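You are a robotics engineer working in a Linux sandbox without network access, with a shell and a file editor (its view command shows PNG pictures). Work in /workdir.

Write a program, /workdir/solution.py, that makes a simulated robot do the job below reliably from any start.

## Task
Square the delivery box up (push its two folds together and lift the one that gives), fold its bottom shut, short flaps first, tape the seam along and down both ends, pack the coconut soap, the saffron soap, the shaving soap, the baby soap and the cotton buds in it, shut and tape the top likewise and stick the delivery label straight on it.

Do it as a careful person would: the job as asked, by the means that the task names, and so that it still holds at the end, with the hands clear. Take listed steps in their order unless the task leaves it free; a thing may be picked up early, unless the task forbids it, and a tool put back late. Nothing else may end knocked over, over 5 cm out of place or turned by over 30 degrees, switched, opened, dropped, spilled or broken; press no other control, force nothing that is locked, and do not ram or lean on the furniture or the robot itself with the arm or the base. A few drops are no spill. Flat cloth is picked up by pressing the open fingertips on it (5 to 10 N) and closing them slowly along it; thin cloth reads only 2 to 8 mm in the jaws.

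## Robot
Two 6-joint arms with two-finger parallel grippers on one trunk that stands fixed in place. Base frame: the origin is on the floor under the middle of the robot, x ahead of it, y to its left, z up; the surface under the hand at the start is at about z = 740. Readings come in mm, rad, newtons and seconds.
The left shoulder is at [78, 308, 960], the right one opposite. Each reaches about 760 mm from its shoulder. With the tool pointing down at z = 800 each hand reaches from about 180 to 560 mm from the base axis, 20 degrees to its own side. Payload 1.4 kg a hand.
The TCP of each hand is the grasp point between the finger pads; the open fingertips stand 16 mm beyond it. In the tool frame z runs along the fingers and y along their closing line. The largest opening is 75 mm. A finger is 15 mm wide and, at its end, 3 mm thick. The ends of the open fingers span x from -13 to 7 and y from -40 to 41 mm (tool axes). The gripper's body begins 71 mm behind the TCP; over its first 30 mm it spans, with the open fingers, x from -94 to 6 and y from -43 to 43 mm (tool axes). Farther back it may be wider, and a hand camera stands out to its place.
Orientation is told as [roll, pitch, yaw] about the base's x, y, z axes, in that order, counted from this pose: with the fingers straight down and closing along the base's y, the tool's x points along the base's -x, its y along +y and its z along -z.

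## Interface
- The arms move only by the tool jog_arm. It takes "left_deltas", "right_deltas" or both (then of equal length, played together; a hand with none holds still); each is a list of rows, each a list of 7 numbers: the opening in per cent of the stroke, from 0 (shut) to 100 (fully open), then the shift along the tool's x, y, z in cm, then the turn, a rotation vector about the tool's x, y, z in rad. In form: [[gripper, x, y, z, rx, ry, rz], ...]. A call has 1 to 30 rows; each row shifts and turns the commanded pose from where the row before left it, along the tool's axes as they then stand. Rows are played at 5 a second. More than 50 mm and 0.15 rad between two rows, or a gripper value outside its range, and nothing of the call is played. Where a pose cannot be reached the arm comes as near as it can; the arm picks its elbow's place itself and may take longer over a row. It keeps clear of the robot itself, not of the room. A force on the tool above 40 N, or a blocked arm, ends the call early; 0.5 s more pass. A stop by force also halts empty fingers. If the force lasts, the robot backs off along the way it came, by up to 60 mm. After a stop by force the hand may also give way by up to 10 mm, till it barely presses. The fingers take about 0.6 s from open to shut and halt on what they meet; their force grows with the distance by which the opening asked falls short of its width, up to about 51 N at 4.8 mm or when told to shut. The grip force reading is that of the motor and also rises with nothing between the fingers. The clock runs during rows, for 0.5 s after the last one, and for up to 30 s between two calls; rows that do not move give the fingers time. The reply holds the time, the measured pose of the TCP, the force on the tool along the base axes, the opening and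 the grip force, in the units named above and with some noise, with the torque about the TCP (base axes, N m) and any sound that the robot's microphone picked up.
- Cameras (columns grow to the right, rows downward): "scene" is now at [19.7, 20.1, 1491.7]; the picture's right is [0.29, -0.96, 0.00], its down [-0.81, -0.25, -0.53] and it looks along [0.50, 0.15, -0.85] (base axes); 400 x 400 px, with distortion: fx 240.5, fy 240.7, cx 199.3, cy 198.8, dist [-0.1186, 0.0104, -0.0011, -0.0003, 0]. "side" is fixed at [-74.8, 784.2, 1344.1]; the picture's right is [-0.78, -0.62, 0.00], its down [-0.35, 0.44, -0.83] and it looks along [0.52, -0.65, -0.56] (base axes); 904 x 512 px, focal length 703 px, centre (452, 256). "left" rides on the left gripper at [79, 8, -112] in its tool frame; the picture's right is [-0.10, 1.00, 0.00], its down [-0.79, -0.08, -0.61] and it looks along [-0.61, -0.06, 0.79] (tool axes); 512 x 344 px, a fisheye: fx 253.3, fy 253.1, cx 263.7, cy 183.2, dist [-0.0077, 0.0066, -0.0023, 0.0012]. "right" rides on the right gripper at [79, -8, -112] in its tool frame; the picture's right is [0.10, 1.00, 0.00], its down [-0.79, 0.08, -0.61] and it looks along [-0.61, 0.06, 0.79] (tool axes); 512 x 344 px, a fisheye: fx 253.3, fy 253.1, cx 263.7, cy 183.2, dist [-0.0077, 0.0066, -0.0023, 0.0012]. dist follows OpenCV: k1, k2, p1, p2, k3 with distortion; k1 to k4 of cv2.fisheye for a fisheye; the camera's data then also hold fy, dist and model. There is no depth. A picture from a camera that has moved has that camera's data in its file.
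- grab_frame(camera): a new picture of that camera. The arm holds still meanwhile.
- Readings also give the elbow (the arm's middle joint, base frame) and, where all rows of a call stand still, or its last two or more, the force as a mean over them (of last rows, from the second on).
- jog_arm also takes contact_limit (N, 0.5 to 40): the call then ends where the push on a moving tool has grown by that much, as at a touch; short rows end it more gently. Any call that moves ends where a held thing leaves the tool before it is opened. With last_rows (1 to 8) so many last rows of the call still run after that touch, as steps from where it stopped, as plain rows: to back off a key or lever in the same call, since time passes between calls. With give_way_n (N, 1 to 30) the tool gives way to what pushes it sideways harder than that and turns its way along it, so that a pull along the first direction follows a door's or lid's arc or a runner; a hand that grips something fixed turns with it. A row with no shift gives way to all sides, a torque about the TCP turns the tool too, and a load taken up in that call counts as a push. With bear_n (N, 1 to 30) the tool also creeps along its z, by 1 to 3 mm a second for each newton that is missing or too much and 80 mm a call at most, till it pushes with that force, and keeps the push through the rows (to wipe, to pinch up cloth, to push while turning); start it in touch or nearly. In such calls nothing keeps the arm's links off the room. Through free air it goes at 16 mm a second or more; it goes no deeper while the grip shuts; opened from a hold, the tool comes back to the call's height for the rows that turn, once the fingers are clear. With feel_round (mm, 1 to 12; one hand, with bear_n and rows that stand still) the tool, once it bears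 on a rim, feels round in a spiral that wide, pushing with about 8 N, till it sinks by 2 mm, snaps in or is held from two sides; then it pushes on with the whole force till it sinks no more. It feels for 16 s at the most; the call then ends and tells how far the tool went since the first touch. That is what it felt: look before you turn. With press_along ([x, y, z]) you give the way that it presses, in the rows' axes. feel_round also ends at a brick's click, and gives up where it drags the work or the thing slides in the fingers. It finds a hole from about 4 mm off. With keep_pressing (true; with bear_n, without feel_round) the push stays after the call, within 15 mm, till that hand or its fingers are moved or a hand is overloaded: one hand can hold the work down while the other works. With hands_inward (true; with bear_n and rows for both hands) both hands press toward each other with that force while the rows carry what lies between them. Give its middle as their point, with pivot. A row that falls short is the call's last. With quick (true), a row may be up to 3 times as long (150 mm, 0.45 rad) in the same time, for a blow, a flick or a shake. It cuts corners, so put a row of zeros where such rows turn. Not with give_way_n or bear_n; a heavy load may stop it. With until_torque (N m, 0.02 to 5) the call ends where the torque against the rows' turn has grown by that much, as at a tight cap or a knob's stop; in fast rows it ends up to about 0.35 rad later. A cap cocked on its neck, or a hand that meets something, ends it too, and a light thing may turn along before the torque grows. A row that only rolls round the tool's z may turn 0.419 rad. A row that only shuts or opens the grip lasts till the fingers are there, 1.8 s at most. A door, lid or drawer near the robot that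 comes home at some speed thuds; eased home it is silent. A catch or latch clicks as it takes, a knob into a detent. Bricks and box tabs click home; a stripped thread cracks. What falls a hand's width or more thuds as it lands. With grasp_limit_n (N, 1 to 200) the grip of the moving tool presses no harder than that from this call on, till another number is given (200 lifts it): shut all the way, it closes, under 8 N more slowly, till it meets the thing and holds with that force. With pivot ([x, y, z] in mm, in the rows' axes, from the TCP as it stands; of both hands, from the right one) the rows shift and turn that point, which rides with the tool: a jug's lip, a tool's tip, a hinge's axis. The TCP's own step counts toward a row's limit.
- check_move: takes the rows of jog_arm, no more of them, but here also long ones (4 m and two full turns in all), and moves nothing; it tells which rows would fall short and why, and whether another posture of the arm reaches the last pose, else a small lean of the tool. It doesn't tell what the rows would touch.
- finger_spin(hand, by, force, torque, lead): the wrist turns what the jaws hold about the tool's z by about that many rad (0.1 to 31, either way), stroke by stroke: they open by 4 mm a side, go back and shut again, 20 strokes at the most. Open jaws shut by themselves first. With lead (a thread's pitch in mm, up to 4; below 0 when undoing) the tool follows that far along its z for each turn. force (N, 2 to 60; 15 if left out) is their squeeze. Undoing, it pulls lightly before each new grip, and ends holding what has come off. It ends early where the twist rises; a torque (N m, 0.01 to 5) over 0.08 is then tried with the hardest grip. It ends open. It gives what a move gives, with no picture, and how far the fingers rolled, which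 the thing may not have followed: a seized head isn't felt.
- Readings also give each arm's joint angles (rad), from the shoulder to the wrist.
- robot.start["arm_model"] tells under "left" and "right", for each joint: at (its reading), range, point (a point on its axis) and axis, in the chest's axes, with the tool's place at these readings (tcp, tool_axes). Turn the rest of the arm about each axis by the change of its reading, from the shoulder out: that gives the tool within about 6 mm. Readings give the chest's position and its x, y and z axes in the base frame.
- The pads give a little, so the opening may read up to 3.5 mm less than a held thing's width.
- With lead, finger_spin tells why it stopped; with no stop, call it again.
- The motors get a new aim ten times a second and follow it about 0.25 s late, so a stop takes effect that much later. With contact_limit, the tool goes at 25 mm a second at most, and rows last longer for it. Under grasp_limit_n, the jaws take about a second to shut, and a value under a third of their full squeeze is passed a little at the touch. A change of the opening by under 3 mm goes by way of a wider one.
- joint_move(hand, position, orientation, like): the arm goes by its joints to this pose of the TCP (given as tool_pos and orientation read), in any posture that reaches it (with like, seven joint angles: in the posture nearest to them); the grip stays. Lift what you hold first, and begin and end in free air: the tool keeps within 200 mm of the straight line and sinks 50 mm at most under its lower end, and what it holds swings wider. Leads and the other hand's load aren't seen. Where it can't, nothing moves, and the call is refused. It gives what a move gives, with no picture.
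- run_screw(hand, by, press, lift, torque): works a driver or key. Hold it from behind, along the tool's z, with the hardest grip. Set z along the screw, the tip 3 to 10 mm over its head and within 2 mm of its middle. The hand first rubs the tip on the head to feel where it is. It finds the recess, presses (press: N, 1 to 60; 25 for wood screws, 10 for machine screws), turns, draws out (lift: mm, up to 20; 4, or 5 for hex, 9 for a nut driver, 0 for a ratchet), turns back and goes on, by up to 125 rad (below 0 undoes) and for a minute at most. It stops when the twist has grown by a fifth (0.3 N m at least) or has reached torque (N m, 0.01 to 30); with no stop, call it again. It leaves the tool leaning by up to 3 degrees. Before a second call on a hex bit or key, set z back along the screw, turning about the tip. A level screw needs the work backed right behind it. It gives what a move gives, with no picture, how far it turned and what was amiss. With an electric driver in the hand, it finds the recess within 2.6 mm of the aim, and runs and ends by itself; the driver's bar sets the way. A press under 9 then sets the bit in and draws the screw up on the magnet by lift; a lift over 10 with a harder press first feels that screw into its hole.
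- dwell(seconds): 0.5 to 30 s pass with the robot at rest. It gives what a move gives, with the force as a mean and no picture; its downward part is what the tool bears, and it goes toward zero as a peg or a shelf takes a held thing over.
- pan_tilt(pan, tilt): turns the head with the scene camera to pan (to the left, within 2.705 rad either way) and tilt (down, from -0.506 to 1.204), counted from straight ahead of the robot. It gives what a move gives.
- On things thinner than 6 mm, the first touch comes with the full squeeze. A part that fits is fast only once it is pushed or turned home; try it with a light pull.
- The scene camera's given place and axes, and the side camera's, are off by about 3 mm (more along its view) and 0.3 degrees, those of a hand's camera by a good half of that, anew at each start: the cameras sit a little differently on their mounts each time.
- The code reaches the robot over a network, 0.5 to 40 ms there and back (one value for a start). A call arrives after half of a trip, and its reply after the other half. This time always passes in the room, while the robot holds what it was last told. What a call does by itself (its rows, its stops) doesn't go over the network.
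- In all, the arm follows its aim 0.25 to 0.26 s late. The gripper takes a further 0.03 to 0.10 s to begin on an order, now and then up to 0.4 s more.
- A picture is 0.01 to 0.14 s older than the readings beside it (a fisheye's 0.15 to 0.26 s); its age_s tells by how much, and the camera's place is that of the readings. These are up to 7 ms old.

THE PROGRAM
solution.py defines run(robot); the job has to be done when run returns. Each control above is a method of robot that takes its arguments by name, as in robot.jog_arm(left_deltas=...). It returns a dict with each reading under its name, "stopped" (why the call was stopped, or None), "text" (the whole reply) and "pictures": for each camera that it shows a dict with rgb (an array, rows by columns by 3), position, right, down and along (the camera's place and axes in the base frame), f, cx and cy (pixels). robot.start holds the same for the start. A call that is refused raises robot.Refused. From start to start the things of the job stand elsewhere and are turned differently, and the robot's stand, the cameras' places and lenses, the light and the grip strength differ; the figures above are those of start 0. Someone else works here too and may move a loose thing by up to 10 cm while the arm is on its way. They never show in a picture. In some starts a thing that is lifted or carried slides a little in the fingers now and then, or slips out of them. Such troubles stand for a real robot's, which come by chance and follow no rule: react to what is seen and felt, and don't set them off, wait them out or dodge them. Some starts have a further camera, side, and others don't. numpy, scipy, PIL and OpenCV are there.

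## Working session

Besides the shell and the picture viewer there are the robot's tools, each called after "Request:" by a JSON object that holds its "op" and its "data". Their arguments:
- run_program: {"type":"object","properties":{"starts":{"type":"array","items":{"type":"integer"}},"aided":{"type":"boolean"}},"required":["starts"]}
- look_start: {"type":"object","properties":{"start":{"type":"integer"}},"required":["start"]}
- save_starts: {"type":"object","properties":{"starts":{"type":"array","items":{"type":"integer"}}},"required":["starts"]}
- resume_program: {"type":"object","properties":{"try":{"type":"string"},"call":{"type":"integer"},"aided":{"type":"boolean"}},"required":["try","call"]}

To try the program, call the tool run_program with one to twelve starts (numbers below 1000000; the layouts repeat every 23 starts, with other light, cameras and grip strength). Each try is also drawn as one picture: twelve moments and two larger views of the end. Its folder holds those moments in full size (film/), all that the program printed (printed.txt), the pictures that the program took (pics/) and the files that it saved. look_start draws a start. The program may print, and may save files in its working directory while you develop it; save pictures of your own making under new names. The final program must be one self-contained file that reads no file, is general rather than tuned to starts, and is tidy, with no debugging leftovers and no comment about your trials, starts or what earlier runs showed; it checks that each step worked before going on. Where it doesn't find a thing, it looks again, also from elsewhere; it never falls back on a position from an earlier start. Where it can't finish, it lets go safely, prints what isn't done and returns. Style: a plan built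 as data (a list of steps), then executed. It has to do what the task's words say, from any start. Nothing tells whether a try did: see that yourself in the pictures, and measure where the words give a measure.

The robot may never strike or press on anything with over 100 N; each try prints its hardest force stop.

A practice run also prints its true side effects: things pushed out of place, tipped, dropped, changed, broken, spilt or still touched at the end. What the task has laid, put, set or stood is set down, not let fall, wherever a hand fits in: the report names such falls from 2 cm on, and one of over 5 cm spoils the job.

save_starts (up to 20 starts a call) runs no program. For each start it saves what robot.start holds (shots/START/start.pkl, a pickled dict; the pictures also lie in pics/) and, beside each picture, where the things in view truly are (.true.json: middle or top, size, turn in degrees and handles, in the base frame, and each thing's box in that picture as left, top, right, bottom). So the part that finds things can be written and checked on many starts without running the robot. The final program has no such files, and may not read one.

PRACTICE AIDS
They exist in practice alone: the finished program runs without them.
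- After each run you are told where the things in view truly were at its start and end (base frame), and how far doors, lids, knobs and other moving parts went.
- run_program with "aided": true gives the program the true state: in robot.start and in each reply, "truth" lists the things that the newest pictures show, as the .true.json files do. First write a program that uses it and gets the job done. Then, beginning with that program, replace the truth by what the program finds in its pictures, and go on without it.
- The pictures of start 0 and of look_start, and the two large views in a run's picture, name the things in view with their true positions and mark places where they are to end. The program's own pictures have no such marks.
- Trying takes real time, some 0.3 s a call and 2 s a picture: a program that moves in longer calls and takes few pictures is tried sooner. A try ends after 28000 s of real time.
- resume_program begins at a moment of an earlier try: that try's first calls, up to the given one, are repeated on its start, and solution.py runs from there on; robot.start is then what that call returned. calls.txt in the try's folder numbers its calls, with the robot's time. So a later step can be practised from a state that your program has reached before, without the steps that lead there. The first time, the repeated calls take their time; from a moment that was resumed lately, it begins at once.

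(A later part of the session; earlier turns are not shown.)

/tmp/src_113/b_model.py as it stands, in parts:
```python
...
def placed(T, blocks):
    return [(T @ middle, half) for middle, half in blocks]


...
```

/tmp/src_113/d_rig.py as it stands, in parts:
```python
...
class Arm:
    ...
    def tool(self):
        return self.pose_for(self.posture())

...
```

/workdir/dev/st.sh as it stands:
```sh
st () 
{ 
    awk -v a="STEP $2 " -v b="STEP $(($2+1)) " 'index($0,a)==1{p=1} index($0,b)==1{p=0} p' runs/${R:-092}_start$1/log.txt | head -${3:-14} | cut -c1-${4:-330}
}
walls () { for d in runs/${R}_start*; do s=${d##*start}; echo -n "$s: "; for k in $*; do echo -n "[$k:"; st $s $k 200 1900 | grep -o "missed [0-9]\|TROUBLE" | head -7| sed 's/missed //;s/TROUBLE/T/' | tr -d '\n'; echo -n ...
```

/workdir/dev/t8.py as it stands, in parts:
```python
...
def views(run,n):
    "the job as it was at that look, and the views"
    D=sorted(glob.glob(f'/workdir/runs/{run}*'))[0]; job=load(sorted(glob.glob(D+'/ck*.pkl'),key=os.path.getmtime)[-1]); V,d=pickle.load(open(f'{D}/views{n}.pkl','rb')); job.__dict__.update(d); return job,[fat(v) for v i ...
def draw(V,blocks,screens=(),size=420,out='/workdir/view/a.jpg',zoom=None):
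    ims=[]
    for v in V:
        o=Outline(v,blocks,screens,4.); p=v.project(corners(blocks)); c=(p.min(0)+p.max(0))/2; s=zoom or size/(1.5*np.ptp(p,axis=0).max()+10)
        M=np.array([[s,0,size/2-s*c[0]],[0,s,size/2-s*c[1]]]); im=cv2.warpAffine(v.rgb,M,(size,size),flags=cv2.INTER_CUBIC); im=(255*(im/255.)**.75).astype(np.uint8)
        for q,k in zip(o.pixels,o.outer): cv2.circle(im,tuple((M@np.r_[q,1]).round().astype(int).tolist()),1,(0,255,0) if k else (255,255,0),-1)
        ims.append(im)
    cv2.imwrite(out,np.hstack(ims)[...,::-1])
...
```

```bash
cd /workdir; . dev/st.sh; R=113; echo ---92; st 92 3 22 260; echo ---111; st 111 12 9 260; echo ---102; st 102 21 24 260; echo ---97; st 97 27 16 260; grep -c TROUBLE runs/113_start*/log.txt | tr '\n' ' '
```

```text
---92
STEP 3 call 146 t 262: square the box up 
   151 box 0.95 [-2 -1 0 3] 
   161 box 0.97 [5 -4 2 3] 
   167 squeeze 0.00 ([-2.6 -2.9 -0.44] [-0.86 -0.74 -0.69]) | 45 4.0 | 45 -18 | 60 -9.6 | 75 -3.3 | 90 -4.5 | 105 -6.7 | 120 -13 
   185 box 0.34 [1 -47 0 89] 
   185 TROUBLE the box does not look as it should square_box:146 see_box:174 
   191 box 0.33 [0 -46 1 88] 
   191 TROUBLE the box does not look as it should recover:245 see_box:174 
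   197 box 0.33 [2 -47 0 89] 
   197 TROUBLE the box does not look as it should recover:245 see_box:174 
   203 box 0.35 [2 -47 0 88] 
   203 TROUBLE the box does not look as it should recover:245 see_box:174 
FAILED step 3 call 203: Trouble('the box does not look as it should') attempt:254 recover:245 see_box:174 
---111
STEP 12 call 418 t 803: turn the box over 
   418 tip -9.6 [20 -12 71 58 0.09 70 70 -0.46] 
   418 TROUBLE the hands have no room to turn the box turn_up:158 tip_forward:162 
   425 box 0.88 [-3 -1 0 89] | coc 0.95 2.5 | saf 0.87 3.0 | sha 0.77 2.0 | bab 0.67 4.6 | cot 0.75 3.0 
   427 tip -13 [-0.74 5.9 77 64 -1.0 77 40 -1.0] 
   427 TROUBLE the hands have no room to turn the box turn_up:158 tip_forward:162 
   433 box 0.88 [-1 1 0 89] | coc 0.95 2.4 | saf 0.86 3.1 | sha 0.71 1.6 | bab 0.70 4.9 | cot 0.75 2.7 
   435 tip 4.1 [-2.4 -0.46 70 60 0.21 45 53 -0.24] 
   445 box 0.84 [-3 -1 -1 89] 
---102
STEP 21 call 746 t 1297: tape the top seam down its far end 
   746 gun lean 5.7 8.0 
   749 close look gun 0.88 (1.5 0.00) 
   754 close look gun 0.80 (1.6 0.01) 
   759 close look gun 0.49 (2.4 0.01) 
   760 gun gap 22 
   767 box 0.85 [0 0 0 90] 
   767 hold gun 0.09 [-2.1 -0.08 -3.8] [0.23 -2.4 0.27] [-0.07 0.33 -0.00] 
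   767 helper 32 [-38 39 -74] | -1:0 | -1:0 | -0:0 | 0:0 | 22:0 | 23:0 | 23:0 | 23:0 | 23:0 | 18:0 | 18:0 | 22:0 | 23:0 | missed 3 
   794 box 0.81 [34 -16 -6 90] 
   794 hold gun 0.10 [5.7 0.03 6.4] [0.08 -13 -0.05] [-0.02 -0.18 -0.06] 
   794 helper 31 [-19 42 -83] | -2:0 | -2:0 | -2:0 | 2:0 | 14:0 | 31:0 | 28:0 | 27:0 | 27:0 | 21:0 | 21:0 | 23:0 | 21:0 | missed 3 
   824 box 0.81 [21 -16 -6 90] 
   824 hold gun 0.08 [-3.2 -0.06 1.7] [0.39 -2.9 0.50] [0.03 0.44 -0.19] 
   824 helper 34 [-19 42 -83] | -1:0 | -2:0 | -0:0 | 5:0 | 21:0 | 24:0 | 32:0 | 36:0 | 36:0 | 24:0 | 18:0 | 20:0 | 21:0 | missed 3 
   849 TROUBLE too little tape came off on the box's end tape_end:354 
   857 box 0.67 [14 -18 -5 90 54 81 51 84] 
   864 box 0.90 [-1 -2 -1 90] 
   864 hold gun 0.10 [14 0.24 -0.71] [0.55 -5.1 0.21] [-0.00 0.15 0.01] 
   864 helper 34 [-19 42 -83] | -10:0 | -6:0 | -1:0 | 0:0 | 13:0 | 29:0 | 32:0 | 32:0 | 34:0 | 16:0 | 16:0 | 18:0 | 23:0 | missed 3 
   893 box 0.87 [12 -26 -9 90] 
   893 hold gun 0.10 [8.4 -0.08 6.1] [-0.25 -4.9 0.16] [-0.08 -0.21 0.01] 
   893 helper 34 [-19 42 -83] | 0:0 
  ! 905 jog_arm stopped in row 1 (right hand): the arm was blocked 
---97
STEP 27 call 857 t 1460: stick the label on 
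   859 label left 0.21 [91 45 0.79] 
   862 label seen 0.78 (1.9 0.00) 
  ! 865 jog_arm stopped in row 1 (left hand): the force on the tool passed its limit at 40 N (the readings are from after the stop) 
   866 TROUBLE stopped in row 1 (left hand): the force on the tool passed its limit at 40 N (the readings are from after the stop); the commanded pose is now the measured one stick_label:78 take_label:55 arrive:260 feel:249 follow:242 play:201 
   873 box 0.87 [-2 1 1 90] 
   875 label left 0.90 [91 45 0.79] 
   878 label seen 0.80 (0.28 0.01) 
   888 label gap 0.00 
   894 box 0.86 [0 -1 0 90] 
   894 hold label 0.08 [-14 0.02 0.87] [-0.11 -20 -0.16] [0.02 0.07 0.10] 
   894 TROUBLE the label is not between the fingers stick_label:100 
   902 box 0.88 [0 0 0 89] 
   904 label left -20 [70 43 -1.0] 
  ! 905 jog_arm stopped in row 30 (left hand): the arm was blocked (arm near the robot's body) 
   906 TROUBLE stopped in row 30 (left hand): the arm was blocked (arm near the robot's body); the commanded pose is now the measured one stick_label:78 take_label:47 travel:380 follow:242 play:201 
runs/113_start102/log.txt:4 runs/113_start105/log.txt:5 runs/113_start108/log.txt:0 runs/113_start110/log.txt:0 runs/113_start111/log.txt:6 runs/113_start113/log.txt:2 runs/113_start114/log.txt:1 runs/113_start121/log.txt:4 runs/113_start92/log.txt:4 runs/113_start93/log.txt:0 runs/113_start97/log.txt:4 runs/113_start98/log.txt:4 
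```

```bash
cd /workdir; . dev/st.sh; R=113; st 98 2 45 200 | grep -v "soap"; st 121 2 48 200 | grep -v "soap"
```

```text
STEP 2 call 64 t 124: make room 
   64 feeder 109 5.3 78 495 
   64 nudge 39 11 [31 46] | -0.16 -0.17 | 5.5 0.95 | 12 2.2 | 17 4.5 | 18 7.0 | 12 8.8 | 2.2 9.0 
   79 feeder seen 0.60 (1.7 0.00) 
   79 nudge 13 13 [25 39] | 0.97 -0.09 | 2.5 0.47 | 5.6 0.81 | 8.6 2.0 | 11 3.7 | 13 4.9 | 11 6.2 
   96 feeder seen 0.18 (1.5 0.02) 
   103 feeder 0.94 <524 -229 -5> 
   106 feeder 0.96 <526 -230 -5> 
   106 nudge 16 13 [25 39] | 2.5 -0.25 | -0.30 -0.21 | 3.6 0.59 | 6.8 1.3 | 11 2.5 | 14 3.8 | 12 5.1 
   123 feeder seen 0.33 (5.2 0.16) 
   130 feeder 0.94 <522 -231 -5> 
   133 feeder 0.96 <525 -231 -4> 
   188 rest -6.9 [-111 -14 -6.4 23] 
   188 slide 1.6 [-23 55 2.2 0.92 -0.19 0.00] 
   192 close look gun 0.87 (6.2 0.00) 
   197 close look gun 0.84 (1.2 0.00) 
   202 close look gun 0.20 (18 0.10) 
   211 gun 0.92 <806 -170 -78> 
   211 slide -120 [-1.0 64 -15 0.09 0.43 0.00] 
   214 close look gun 0.80 (12 0.00) 
   215 slide -241 [0.00 64 -16 0.01 -0.03 0.00] 
   218 close look gun 0.79 (3.9 0.01) 
   223 close look gun 0.67 (3.0 0.02) 
   223 TROUBLE the right hand cannot reach [ 782. -113.  775.] make_room:136 draw_gun_near:159 slide_gun:95 reach_for_gun:165 reach_for:106 arrive:254 follow:235 order:122 
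   230 box 0.96 [0 1 0 3] | coc 0.93 6.0 | saf 0.82 4.2 | sha 0.72 4.2 | bab 0.77 4.0 | cot 0.76 4.4 
   232 feeder 109 15 78 495 
   232 rest -6.9 [-111 -14 -6.4 23] 
   232 slide -268 [0.00 64 -15 -0.07 0.01 0.00] 
   235 close look gun 0.80 (4.8 0.02) 
   240 close look gun 0.64 (6.3 0.03) 
   240 TROUBLE the right hand cannot reach [ 783. -112.  775.] make_room:136 draw_gun_near:159 slide_gun:95 reach_for_gun:165 reach_for:106 arrive:254 follow:235 order:122 
   247 box 0.96 [0 0 0 3] | coc 0.93 6.0 | saf 0.83 4.2 | sha 0.73 4.3 | bab 0.74 3.8 | cot 0.73 4.0 
   249 feeder 109 15 78 495 
STEP 2 call 63 t 120: make room 
   63 feeder 115 1.0 82 495 
   63 nudge 39 11 [30 46] | 1.3 -0.39 | 3.7 0.32 | 10 2.3 | 15 4.0 | 17 5.6 | 20 7.2 | 10 8.6 
   79 feeder seen 0.18 (1.7 0.04) 
   86 feeder 0.92 <537 -230 -5> 
   89 feeder 0.93 <536 -228 -4> 
   89 nudge 26 12 [27 45] | 2.3 -0.53 | 0.69 -0.04 | 6.5 0.52 | 13 2.0 | 19 3.8 | 19 5.9 | 17 7.7 
   106 feeder seen 0.17 (1.4 0.19) 
   113 feeder 0.93 <534 -235 -2> 
   116 feeder 0.94 <534 -233 -2> 
   116 nudge 22 13 [25 43] | -1.1 -0.39 | 0.74 0.25 | 5.3 0.79 | 10 2.3 | 14 4.0 | 15 5.8 | 15 7.4 
   133 feeder seen 0.13 (3.8 0.10) 
   140 feeder 0.92 <531 -238 -0> 
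   143 feeder 0.93 <532 -236 -0> 
   198 rest -8.7 [-113 -9.7 -6.6 23] 
   198 slide -0.33 [-25 55 6.0 2.3 -0.02 0.00] 
   202 close look gun 0.91 (5.9 0.00) 
   207 close look gun 0.87 (0.63 0.01) 
   212 close look gun 0.22 (9.5 0.14) 
   221 gun 0.88 <813 -179 -78> 
   221 slide -135 [0.00 64 -14 0.10 -0.09 0.00] 
   224 close look gun 0.76 (15 0.01) 
   225 slide -248 [0.00 64 -15 -0.01 -0.30 0.00] 
   228 close look gun 0.79 (1.6 0.00) 
   233 close look gun 0.64 (3.1 0.01) 
   233 TROUBLE the right hand cannot reach [ 788. -124.  775.] make_room:136 draw_gun_near:159 slide_gun:95 reach_for_gun:165 reach_for:106 arrive:254 follow:235 order:122 
   241 box 0.97 [0 1 0 3] | coc 0.93 3.8 | saf 0.84 0.72 | sha 0.78 5.1 | bab 0.71 1.5 | cot 0.71 1.3 
   243 feeder 115 12 82 495 
   243 nudge 19 13 [24 42] | -1.5 -0.16 | 0.64 -0.04 | 0.57 -0.01 | 3.4 0.69 | 6.4 1.3 | 9.7 2.7 | 8.6 3.8 
   258 feeder seen 0.20 (2.8 0.12) 
   265 feeder 0.93 <531 -239 -0> 
   268 feeder 0.93 <531 -237 0> 
   268 nudge 19 13 [24 43] | 2.4 0.00 | -0.30 -0.17 | 2.8 0.33 | 7.3 1.2 | 12 2.6 | 16 4.3 | 12 5.9 
   285 feeder seen 0.19 (2.0 0.14) 
   292 feeder 0.92 <530 -240 2> 
   295 feeder 0.94 <530 -239 2> 
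```

```bash
cd /workdir; . dev/st.sh; R=113; grep -h "TROUBLE\|  !" runs/113_start1{05,13,14}/log.txt | cut -c1-230; grep -h "hold gun" runs/113_start102/log.txt | head -8 | cut -c1-70 | paste - -; st 111 12 22 160 | tail -12 | grep tip; st 111 1; cat > /tmp/b.py <<'E'
from t8 import *
import cv2
job,V=views('113_start102',767); draw(V,placed(job.arms['right'].tool()@inv(job.held['right'][1]),KINDS['gun'].seen),size=300,out='/tmp/1.jpg')
job,V=views('113_start102',759); a=cv2.resize(V[0].rgb,(446,300))[...,::-1]
job,V=views('113_start92',185); draw(V,job.box.blocks,size=300,out='/tmp/2.jpg')
job,V=views('113_start98',202); b=cv2.resize(V[0].rgb,(446,300))[...,::-1]
cv2.imwrite('/workdir/view/a.jpg',np.vstack([np.hstack([cv2.imread('/tmp/1.jpg'),a]),np.hstack([cv2.imread('/tmp/2.jpg'),b])]))
E
dev/py /tmp/b.py; sed -n 1,117p src/h_box.py; st 92 1
```

```text
   605 TROUBLE the cotton buds cannot be moved to a free place pack:368 reach_for:97 choose:355 move_packet:214 reach_for:97 choose:211 
   619 TROUBLE the cotton buds cannot be moved to a free place pack:368 reach_for:97 choose:355 move_packet:214 reach_for:97 choose:211 
   633 TROUBLE the cotton buds cannot be moved to a free place pack:368 reach_for:97 choose:355 move_packet:214 reach_for:97 choose:211 
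   760 TROUBLE the left hand cannot reach its goal tuck_short_flaps:171 trap_short_flaps:367 pinch:198 travel:370 
   785 TROUBLE the left hand cannot reach [474. 219. 900.] tuck_short_flaps:171 trap_short_flaps:375 follow:235 order:122 
   72 TROUBLE something holds a hand back make_room:135 clear_away:129 move_packet:214 reach_for:106 arrive:257 
  ! 929 jog_arm stopped in row 2 (right hand): the held thing left the tool 
   930 TROUBLE stopped in row 2 (right hand): the held thing left the tool; the commanded pose is now the measured one stick_label:78 take_label:58 follow:242 play:201 
  ! 485 jog_arm stopped in row 7 (left hand): the held thing left the tool 
   486 TROUBLE stopped in row 7 (left hand): the held thing left the tool; the commanded pose is now the measured one pack:371 lift_packet:182 follow:242 play:201 
   244 hold gun 0.60 [6.5 0.18 -6.9] [0.47 3.0 -0.66] [0.52 -0.46 0.74	   262 hold gun 0.57 [-4.6 -0.13 5.6] [0.00 -0.24 -1.1] [0.41 0.59 -0.
   290 hold gun 0.60 [0.13 0.21 -3.3] [-0.50 -1.1 0.58] [0.71 1.1 1.4]	   316 hold gun 0.56 [-0.03 0.14 -0.66] [-0.46 0.20 0.57] [0.52 0.99 0
   320 hold gun 0.51 [0.34 0.34 -0.59] [-0.02 0.07 -0.05] [0.73 0.65 1	   337 hold gun 0.65 [-1.4 0.19 0.03] [0.27 -1.1 -0.03] [0.21 0.10 0.3
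   353 hold gun 0.49 [-0.11 -0.22 0.42] [-0.24 0.57 -0.02] [0.27 -0.02	   767 hold gun 0.09 [-2.1 -0.08 -3.8] [0.23 -2.4 0.27] [-0.07 0.33 -0
   427 tip -13 [-0.74 5.9 77 64 -1.0 77 40 -1.0] 
   427 TROUBLE the hands have no room to turn the box turn_up:158 tip_forward:162 
   435 tip 4.1 [-2.4 -0.46 70 60 0.21 45 53 -0.24] 
   445 tip -13 [-0.23 3.5 76 60 -1.0 32 67 -1.0] 
   445 TROUBLE the hands have no room to turn the box turn_up:158 tip_forward:162 
   453 tip -13 [-0.12 3.0 74 61 -1.0 70 49 -1.0] 
   453 TROUBLE the hands have no room to turn the box turn_up:158 tip_forward:162 
FAILED step 12 call 453: Trouble('the hands have no room to turn the box') attempt:255 turn_up:158 tip_forward:162 
STEP 1 call 63 t 127: choose where to work 
   63 station taping -0.82 [421 132 0.07] 
   63 station folding 9.0 [432 19 84] 
   63 station packing 11 [426 44 70] 
   63 station laying 12 [413 32 -0.37] 
   63 station squaring -12 [509 110 4.0] 
   cpu 8.9 
from g_job import *

# ----------------------------------------------------------------------------------------------
# Squaring, moving and turning the box
# ----------------------------------------------------------------------------------------------

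SQUARE = 90 * DEG
# The angle in the folds, the front wall's slope (both in degrees), the squeeze, and the height above the bench.
GIVING = ((10, 0, 23, 0), (20, 0, 20, 0), (30, 2, 15, 0))
OPENING = ((45, 7, 9, 0), (60, 15, 7, 0), (75, 25, 5, 0), (90, 35, 4, 0), (105, 45, 4, 0), (120, 56, 4, 0), (138, 69, 6, 0))
LAYING_DOWN = ((130, 60, 3, 11), (122, 45, 2, 11), (115, 30, 1.5, 9), (108, 16, 1, 5), (100, 5, 1, 3), (95, 0, 0.5, 3),
               (90, 0, 0, 3))
# A flat box opens only when pushed right on its creases: with these openings, the outer fingertips resting on the
# bench hold the inner ones at that height.
SKID_GAPS = {"left": 0, "right": 23}
USUAL_HOLD = (10, 25, 71, 58, -1, 56, 48, -1)


def both(ways):
    """Turns a list of aims by hand into a list of aims for each hand."""
    return {hand: [way[hand] for way in ways] for hand in ways[0]}


def at_folds(F, pitch, corner, slope, squeeze=0.0, lift=0.0, out=0.0, down=0.0, gaps=SKID_GAPS):
    """Aims that put the edge of each hand's inner fingertip on a fold of the box, which lies round the x axis of F."""
    left = LENGTH * vec(0, math.cos(slope * DEG), math.sin(slope * DEG))
    right = WIDTH * vec(0, -math.cos((corner - slope) * DEG), math.sin((corner - slope) * DEG))
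    foot = vec(0, -(left + right)[1] / 2, TABLE - F[2, 3] + 3.2 + lift + 7 * math.sin(pitch))
    aims = {}
    for (hand, s), fold, least in zip(SIDE.items(), (left, right), (21, 15)):
        tilt = np.interp(fold[2] + corner / 3, (6, 28, 150), (least, 23, 45)) * DEG
        R = rot(X, -s * tilt) @ aimed(0, max(pitch, np.interp(fold[2], (100, 200), (0, 0.2))))
        edge = TIP - s * (gaps[hand] / 2 + 3) * Y
        aims[hand] = Aim(pose(apply(F, foot + fold + s * out * Y), F[:3, :3] @ R) @ pose(-edge),
                         F[:3, :3] @ unit(right - left) * s * squeeze - down * Z, edge)
    return aims


def squaring_pitch(job, F):
    """The least forward lean of the hands with which they reach the folds all the way."""
    for pitch in np.arange(0, 31, 5) * DEG:
        ways = [at_folds(F, pitch, *stage) for stage in (GIVING[0], OPENING[-1], LAYING_DOWN[-1])]
        if all(job.arms[hand].posture_for(aim.pose)[1] > 0.15 for way in ways for hand, aim in way.items()):
            break
    return pitch


def slide_flat_box(job, goal):
    """Presses on the flat box with both hands and slides it to the goal."""
    def pressing(values, F, height=0.0, force=0.0):
        return {hand: tip_at(apply(F, (x, y * s, TABLE - F[2, 3] + 13 + height)), F[:3, :3] @ aimed(0, lean * DEG), -force * Z)
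                for (hand, s), (x, y, lean) in zip(SIDE.items(), np.reshape(values, (2, 3)))}

    def score(values, floor):
        ways = both([pressing(values, F, 25) for F in (start, goal)])
        return min(job.ease(hand, aims, job.blocks(["box"]), 40, floor=floor) for hand, aims in ways.items())

    for _ in range(4):
        start = job.box.frame()
        goal = pose((*goal[:2, 3], start[2, 3]), goal[:3, :3])
        if max(vec(*apart(start, goal)) / (8, 3 * DEG)) < 1:
            return
        values = best_choice(score, (-45, 85, 0) * 2, (45, 140, 40) * 2, [(0, 115, 10) * 2], 200, 20)[1]
        job.open_to(left=40, right=40)
        job.travel(**pressing(values, start, 25))
        job.follow(6, **both([pressing(values, start), pressing(values, start, 0, 6)]))
        job.follow(8, 0.04, **both([pressing(values, blend(start, goal, s), 0, 6) for s in (0.25, 0.5, 0.75, 1)]))
        job.feel(**pressing(values, goal, 0, 6))
        job.follow(**both([pressing(values, goal), pressing(values, goal, 30)]))
        job.put_box(job.box.changed(goal @ inv(start)))
        job.see_box(rigid=True)
    raise Trouble("the flat box does not slide")


def square_up(job, goal):
    """Pushes the two folds together, bends them well past square so that they stay, and lays the tube down."""
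    F = job.box.frame()
    pitch, corner = squaring_pitch(job, F), (job.box.corner if job.box.corner > 6 * DEG else FLAT) / DEG
    gaps, out = {**SKID_GAPS, "right": SKID_GAPS["right"] + (0, 5, -4)[job.failures % 3]}, 12 if job.failures else 8

    def aims(*stage, **options):
        return at_folds(F, pitch, *stage, gaps=gaps, **options)

    def held_apart():
        """How much farther apart the fingertips are than they should be."""
        tips, wanted = zip(*((arm.tip(), apply(arm.aim.pose, TIP)) for arm in job.arms.values()))
        return math.dist(*tips) - math.dist(*wanted)

    job.open_to(**gaps)
    job.travel(**aims(corner, 0, 0, 25, out=out))
    job.arrive(4, **aims(corner, 0, 0, 8 * (corner < 6), out=out))
    way = [aims(*stage) for stage in GIVING if stage[0] > corner]
    if corner < 6:
        job.follow(4, **both([aims(corner, 0, out=out), aims(corner, 0, out=out, down=3)]))
        job.follow(4, **aims(corner, 0, 8, down=3))
        job.note("squeeze", pitch / DEG, [-arm.shortfall() for arm in job.arms.values()])
        if held_apart() < -12:
            raise Trouble("a fingertip slid over its fold")
        way = [aims(corner, 0, 14, down=2), aims(corner, 0, 18)] + way
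    for angle, slope, squeeze, lift in [stage for stage in OPENING[:-1] if stage[0] > corner]:
        for force in np.linspace(squeeze, min(25, squeeze + 10), 3):
            job.follow(8, 0.04, **both(way + [aims(angle, slope, force, lift)]))
            way = []
            job.note("|", angle, held_apart())
            if held_apart() < 3:
                break
        if not -34 < held_apart() < 9:
            job.follow(8, 0.04, **both([aims(corner, 0, min(8, squeeze)), aims(corner, 0)]))
            raise Trouble("the folds did not give")
    job.follow(8, 0.04, **aims(*OPENING[-1]))
    job.wait(20)
    job.follow(8, 0.04, **aims(*OPENING[-1][:3], 12))
    F = flat_pose(*goal[:2, 3], heading(goal[:3, 0]), F[2, 3])
    pitch = squaring_pitch(job, F)
    job.follow(8, 0.04, **aims(*OPENING[-1][:3], 12))
    job.follow(8, 0.04, **both([aims(*stage) for stage in LAYING_DOWN] + [aims(90, 0, 0, 12, out=25)]))
    job.put_box(Box(F @ LYING, SQUARE))
STEP 1 call 64 t 133: choose where to work 
   64 station taping 2.2 [409 131 -0.72] 
   64 station folding 16 [400 80 90] 
   64 station packing 15 [402 100 70] 
   64 station laying 14 [378 101 -2.2] 
   64 station squaring -2.6 [375 202 13] 
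   cpu 6.8 
```

View /workdir/view/a.jpg

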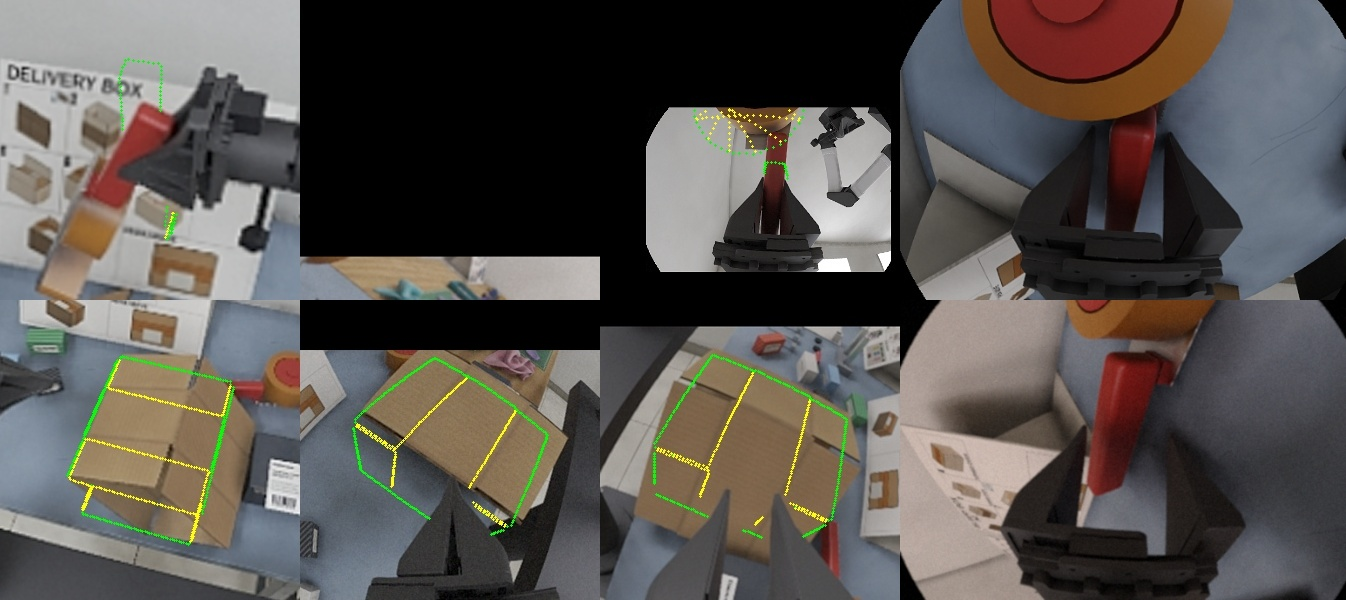

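```bash
cd /workdir && wc -l src/* && cat src/j_tape.py
```

```text
      0 src/__pycache__
    240 src/a_geom.py
    118 src/b_model.py
     72 src/c_body.py
    415 src/d_rig.py
    216 src/e_sight.py
    144 src/f_things.py
    277 src/g_job.py
    375 src/h_box.py
    426 src/i_goods.py
    416 src/j_tape.py
    138 src/k_label.py
    272 src/l_plan.py
   3109 totalwc: src/__pycache__: Is a directory
```

```bash
cd /workdir && cat src/g_job.py
```

```text
from f_things import *

# ----------------------------------------------------------------------------------------------
# Keeping track of the scene
# ----------------------------------------------------------------------------------------------

PARKED = {hand: pose((230, 520 * s, 1030), aimed(0.9 * s, 0.5)) for hand, s in SIDE.items()}
HEAD_TURNS = ((0.25, 1.05), (0.0, 0.95), (0.55, 0.95), (-0.35, 0.95))
CORNERS = np.array([(a, b, c) for a in (-1, 1) for b in (-1, 1) for c in (-1, 1)], float)
SURE = 0.55


def corners(blocks):
    return np.vstack([apply(T, CORNERS * half) for T, half in blocks])


class Box:
    """The delivery box: its middle's pose, the angle in its folds, and how far each flap is folded."""

    def __init__(self, T, corner, flaps=None):
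        self.corner, self.flaps = corner, flaps or dict.fromkeys(FLAPS, 0.0)
        self.parts = carton(T, corner, self.flaps)
        lift = Z * (TABLE - corners(self.parts.values())[:, 2].min())
        self.pose = shifted(T, lift)
        self.parts = {name: (shifted(middle, lift), half) for name, (middle, half) in self.parts.items()}
        self.blocks = list(self.parts.values())
        self.upper_end = round(T[2, 2])

    def changed(self, motion=HERE, corner=None, flaps=()):
        return Box(motion @ self.pose, self.corner if corner is None else corner, {**self.flaps, **dict(flaps)})

    def frame(self, toward=0.0):
        """A level frame at the middle, its x along the seam (of a lying box, along its axis) and near that heading."""
        yaw = heading(self.pose[:3, 0 if self.upper_end else 2])
        return pose(self.pose[:3, 3], rot(Z, toward + wrap(yaw - toward, math.pi)))

    def flap_at(self, hinge):
        frames = wall_frames(self.corner)
        return max(WALLS, key=lambda wall: (self.pose @ frames[wall])[:3, 1] @ hinge[:3, 0]), self.upper_end


def viewpoint(hand, target, azimuth, elevation, distance, roll):
    """The tool pose whose camera shows the target above the fingers."""
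    away = level(azimuth * DEG) * math.cos(elevation * DEG) + Z * math.sin(elevation * DEG)
    camera = pose(target + away * distance, tool_axes(-away, -Z) @ rot(Z, roll * DEG) @ rot(X, -16 * DEG))
    return camera @ inv(CAMERA_MOUNT[hand])


class Job(Rig):
    """The robot with what it knows of the scene."""

    def __init__(self, robot):
        super().__init__(robot)
        self.kinds, self.places, self.bench_colours = dict(KINDS), {}, {}
        self.box = None
        self.stations, self.packed, self.held = {}, {}, {}
        self.spare_map = self.gun_home = self.feeder_home = None
        self.gun_used, self.steepest_lean = False, 26
        self.heard, self.failures = "", 0

    def call(self, control, **arguments):
        reply = super().call(control, **arguments)
        for line in reply["text"].splitlines():
            if line.startswith("heard"):
                self.heard += line
        return reply

    def rips(self):
        """The most rips of the tape that have been heard without its snapping."""
        return max(run.count("rip") for run in self.heard.split("snap"))

    def spare(self, points):
        """How far the points lie outside the part of the bench that the work needs."""
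        return on_floor(self.spare_map, points)

    def above(self, hand, T, distance, way=None):
        """A pose so far back along the fingers, or the given way, or as near to that as the arm reaches."""
        way = -T[:3, 2] if way is None else way
        inward = unit((arm_base(hand) - T[:3, 3]) * (1, 1, 0))
        poses = [shifted(T, distance * (way + pull * inward)) for pull in (0, 0.15, -0.15, 0.3, -0.3, 0.5)]
        return max(poses, key=lambda T: min(0.04, self.arms[hand].posture_for(T)[1]))

    def eased(self, hand, T):
        """The pose, with the fingers swung away from the shoulder as far as the wrist needs it."""
        across = unit(np.cross(T[:3, 3] - arm_base(hand), Z))
        poses = [turn_about(T[:3, 3], across, swing * DEG) @ T for swing in range(0, 31, 3)]
        return max(poses, key=lambda T: min(0.1, self.arms[hand].posture_for(T)[1]))

    def look(self, *cameras):
        if set(cameras) & set(SIDE):
            self.wait(0.8)
        views = []
        for camera in cameras:
            picture = self.call("grab_frame", camera=camera)["pictures"][camera]
            views.append(Sight(picture, self, camera, self.bench_colours.get(camera)))
            self.bench_colours.setdefault(camera, views[-1].bench)
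        return views

    def put(self, name, T):
        self.places[name], self.things[name] = T, placed(T, self.kinds[name].solid)

    def put_box(self, box):
        self.box, self.things["box"] = box, box.blocks
        for name, T in self.packed.items():
            self.things[name] = placed(box.pose @ T, self.kinds[name].solid)

    def beside(self, hand):
        other = self.other(hand)
        return other.body(other.posture())

    def make_way(self, hand, poses):
        """Parks the other arm if it stands near where the hand is going."""
        (centres, radii), (others, sizes) = self.arms[hand].swept(poses), self.beside(hand)
        if (cdist(centres, others[0]) - radii[:, None] - sizes).min() < 40:
            self.travel(**{self.other(hand).hand: PARKED[self.other(hand).hand]})

    def view_of(self, hand, target, azimuths, elevations, distances, clear_of=()):
        """A comfortable pose for viewing the target, out of the way of the other hand's present and given poses."""
        blocks, beside = self.blocks(), self.other(hand).swept([self.other(hand).tool(), *clear_of])

        def score(values, floor):
            T = viewpoint(hand, target, *values)
            return min(30, self.ease(hand, [T], blocks, STROKE, beside, floor)) - abs(values[3]) / 30

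        low, high = np.transpose([azimuths, elevations, distances, (-110, 110)])
        ease, values = best_choice(score, low, high, [(low + high) / 2], tries=250, enough=28)
        if ease < 5:
            raise Trouble(f"the {hand} camera has no place to look from")
        return viewpoint(hand, target, *values)

    def stand_back(self, *hands, clear_of=()):
        """Draws the hands back to either side of the box, their cameras toward it."""
        target = self.box.pose[:3, 3] + Z * 10
        self.travel(**{hand: self.view_of(hand, target, sorted(SIDE[hand] * vec(65, 135)), (32, 56), (370, 450), clear_of)
                       for hand in hands})

    def watch_box(self):
        self.stand_back(*SIDE)
        return self.look("scene", *SIDE)

    def see_box(self, views=None, loose=(), rigid=False):
        """Brings the box's pose, its corner and the loose flaps up to date; returns how far it was off."""
        views, box, screens = views or self.watch_box(), self.box, self.blocks(["box"])

        def shaped(values):
            motion = pose((*values[:2], 0)) @ turn_about(box.pose[:3, 3], Z, values[2])
            return box.changed(motion, max(FLAT, values[3]), zip(loose, values[4:]))

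        def shape(values):
            return shaped(values).blocks

        def fitted(values):
            values, share = settle(views, shape, values, spread, "card", screens, (9, 5, 3, 2))
            for index, flap in [*enumerate(loose, 4)] * 2:
                others = [part for name, part in shaped(values).parts.items() if name != flap]
                trials = [np.r_[values[:index], fold * DEG, values[index + 1:]] for fold in range(-9, 90, 3)]
                values = max(trials, key=lambda trial: rim_share(views, shaped(trial).parts[flap], others)
                             - 0.12 * math.tanh(3 * abs(trial[index] - expected[index])))
            if loose:
                values, share = settle(views, shape, values, spread, "card", screens, (5, 2))
            return (share + contrast(views, shape(values), "card", screens)[0]) / 2, values

        expected = np.r_[0, 0, 0, box.corner, [box.flaps[flap] for flap in loose]]
        spread = np.r_[15, 15, 0.2, 1e-4 if rigid else 0.2, np.full(len(loose), 0.01)]
        score, values = fitted(expected)
        for within, yaws, skews in ((36, 12, 12), (132, 48, 36)):
            if score < 0.7:
                seeds = [np.r_[0, 0, yaw * DEG, box.corner + skew * DEG, expected[4:]] for yaw in range(-yaws, yaws + 1, 12)
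                         for skew in ([0] if rigid else range(-skews, 13, 12))]
                found = fitted(search(views, shape, seeds, "card", screens, within, 12)[1])
                score, values = max((score, values), found, key=merit)
        self.note("box", score, values)
        if score < SURE:
            raise Trouble("the box does not look as it should")
        self.put_box(shaped(values))
        return np.linalg.norm(values[:3] * (1, 1, 100))

    def note(self, *words):
        pass

    def free_bench(self, name):
        """Where on the bench a thing may be: beside the other known things, and not far from the box."""
        others = self.blocks([name, "table"])
        return ((self.ground.inside(FLOOR) > 0) & (block_distance(others, FLOOR + 25 * Z) > 0)
                & (np.abs(FLOOR[..., 1] - self.box.pose[1, 3]) < 560))

    def locate(self, name, views, kinds=None):
        """Finds a thing in the views; where they leave doubt, looks again from elsewhere."""
        screens, where = self.blocks([name]), self.free_bench(name)
        middle = self.box.pose[:3, 3] * (1, 1, 0) + Z * (TABLE + 25)
        spots = [middle + (x, y, 0) for y in (250, -230, 0) for x in (120, -80)]
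        for attempt in range(2 * len(spots) + 1):
            results = [(*kind.find(views, screens, where), kind) for kind in kinds or [self.kinds[name]]]
            T, score, kind = max(results, key=lambda result: result[1] + 0.06 * (result is results[0]))
            self.note(name, score, T)
            if score > SURE + 0.05 and len(nearest_views(views, apply(T, kind.patch), screens)) > 1:
                self.kinds[name] = kind
                return self.put(name, T)
            target = apply(T, kind.patch) if attempt % 2 == 0 and score > 0.3 else spots[attempt // 2 % len(spots)]
            hand = "left" if target[1] > 0 else "right"
            bearing = heading(arm_base(hand) - target) / DEG
            try:
                self.travel(**{hand: self.view_of(hand, target, (bearing - 100, bearing + 100), (50, 88), (260, 400))})
                views = views + self.look(hand)
            except Trouble:
                continue
        raise Trouble(f"the {name} is nowhere to be seen")


def varied_views(job, hand, target, count):
    """Poses that show the target, as unlike in posture as can be."""
    arm, blocks, beside, pool = job.arms[hand], job.blocks(), job.beside(hand), []
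    for _ in range(8000):
        T = viewpoint(hand, target, *job.random.uniform((0, 40, 290, -180), (360, 88, 420, 180)))
        if len(pool) < 25 * count and job.ease(hand, [T], blocks, STROKE, beside, 15) > 15 and T[2, 3] > TABLE + 130:
            pool.append(arm.posture_for(T)[0])
    if len(pool) < count:
        raise Trouble(f"the {hand} camera has no place to look from")
    pool = np.array(pool)
    chosen = [pool[np.abs(pool - pool.mean(0)).sum(1).argmin()]]
    while len(chosen) < count:
        chosen.append(pool[cdist(pool, chosen).min(1).argmax()])
    return [arm.pose_for(posture) for posture in sorted(chosen, key=lambda posture: posture[5])]


def find_flat_box(job):
    for pan, tilt in HEAD_TURNS:
        job.call("pan_tilt", pan=pan, tilt=tilt)
        views = job.look("scene")
        T, score = KINDS["box"].find(views, count=3)
        if score > SURE:
            job.put_box(Box(T @ LYING, FLAT))
            return views
    raise Trouble("the flat box is nowhere to be seen")


def map_bench(job, views):
    job.ground = Ground(views)
    job.things["room"] = job.ground.beyond
    if "board" not in job.things:
        T, score = KINDS["board"].find(views[:1], job.box.blocks, job.free_bench("board"), 2)
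        if score > SURE:
            job.put("board", T)
    known = job.blocks(["table", "trunk", "room"])
    job.ground.map_clutter(views, known)
    job.ground.map_litter(views, known)


def survey(job):
    """Finds the box, learns each arm's errors from views of it, and finds the other things."""
    job.travel(**PARKED)
    views = find_flat_box(job)
    map_bench(job, views)
    for hand, arm in job.arms.items():
        own = []
        for T in varied_views(job, hand, job.box.pose[:3, 3], 8):
            job.travel(**{hand: T})
            own += job.look(hand)
        job.travel(**{hand: PARKED[hand]})
        if job.see_box(job.look("scene"), rigid=True) > 4:
            raise Trouble("the box moved while it was looked at")
        share = calibrate(arm, own, job.box.blocks)
        arm.aim = Aim(arm.tool())
        job.note(hand, share, arm.zeros / DEG)
        if share < SURE:
            raise Trouble(f"the {hand} camera's views do not agree")
        views += own
    map_bench(job, views)
    for spot in ((-90, 310, 0), (130, 290, 0)):
        job.travel(left=job.view_of("left", job.box.pose[:3, 3] + spot, (90, 270), (62, 88), (270, 360)))
        views += job.look("left")
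    job.travel(left=PARKED["left"])
    map_bench(job, views)
    for name in ("feeder", "gun", *GOODS):
        job.locate(name, views)
    job.gun_home, job.feeder_home = job.places["gun"], job.places["feeder"]
    map_bench(job, views)
```

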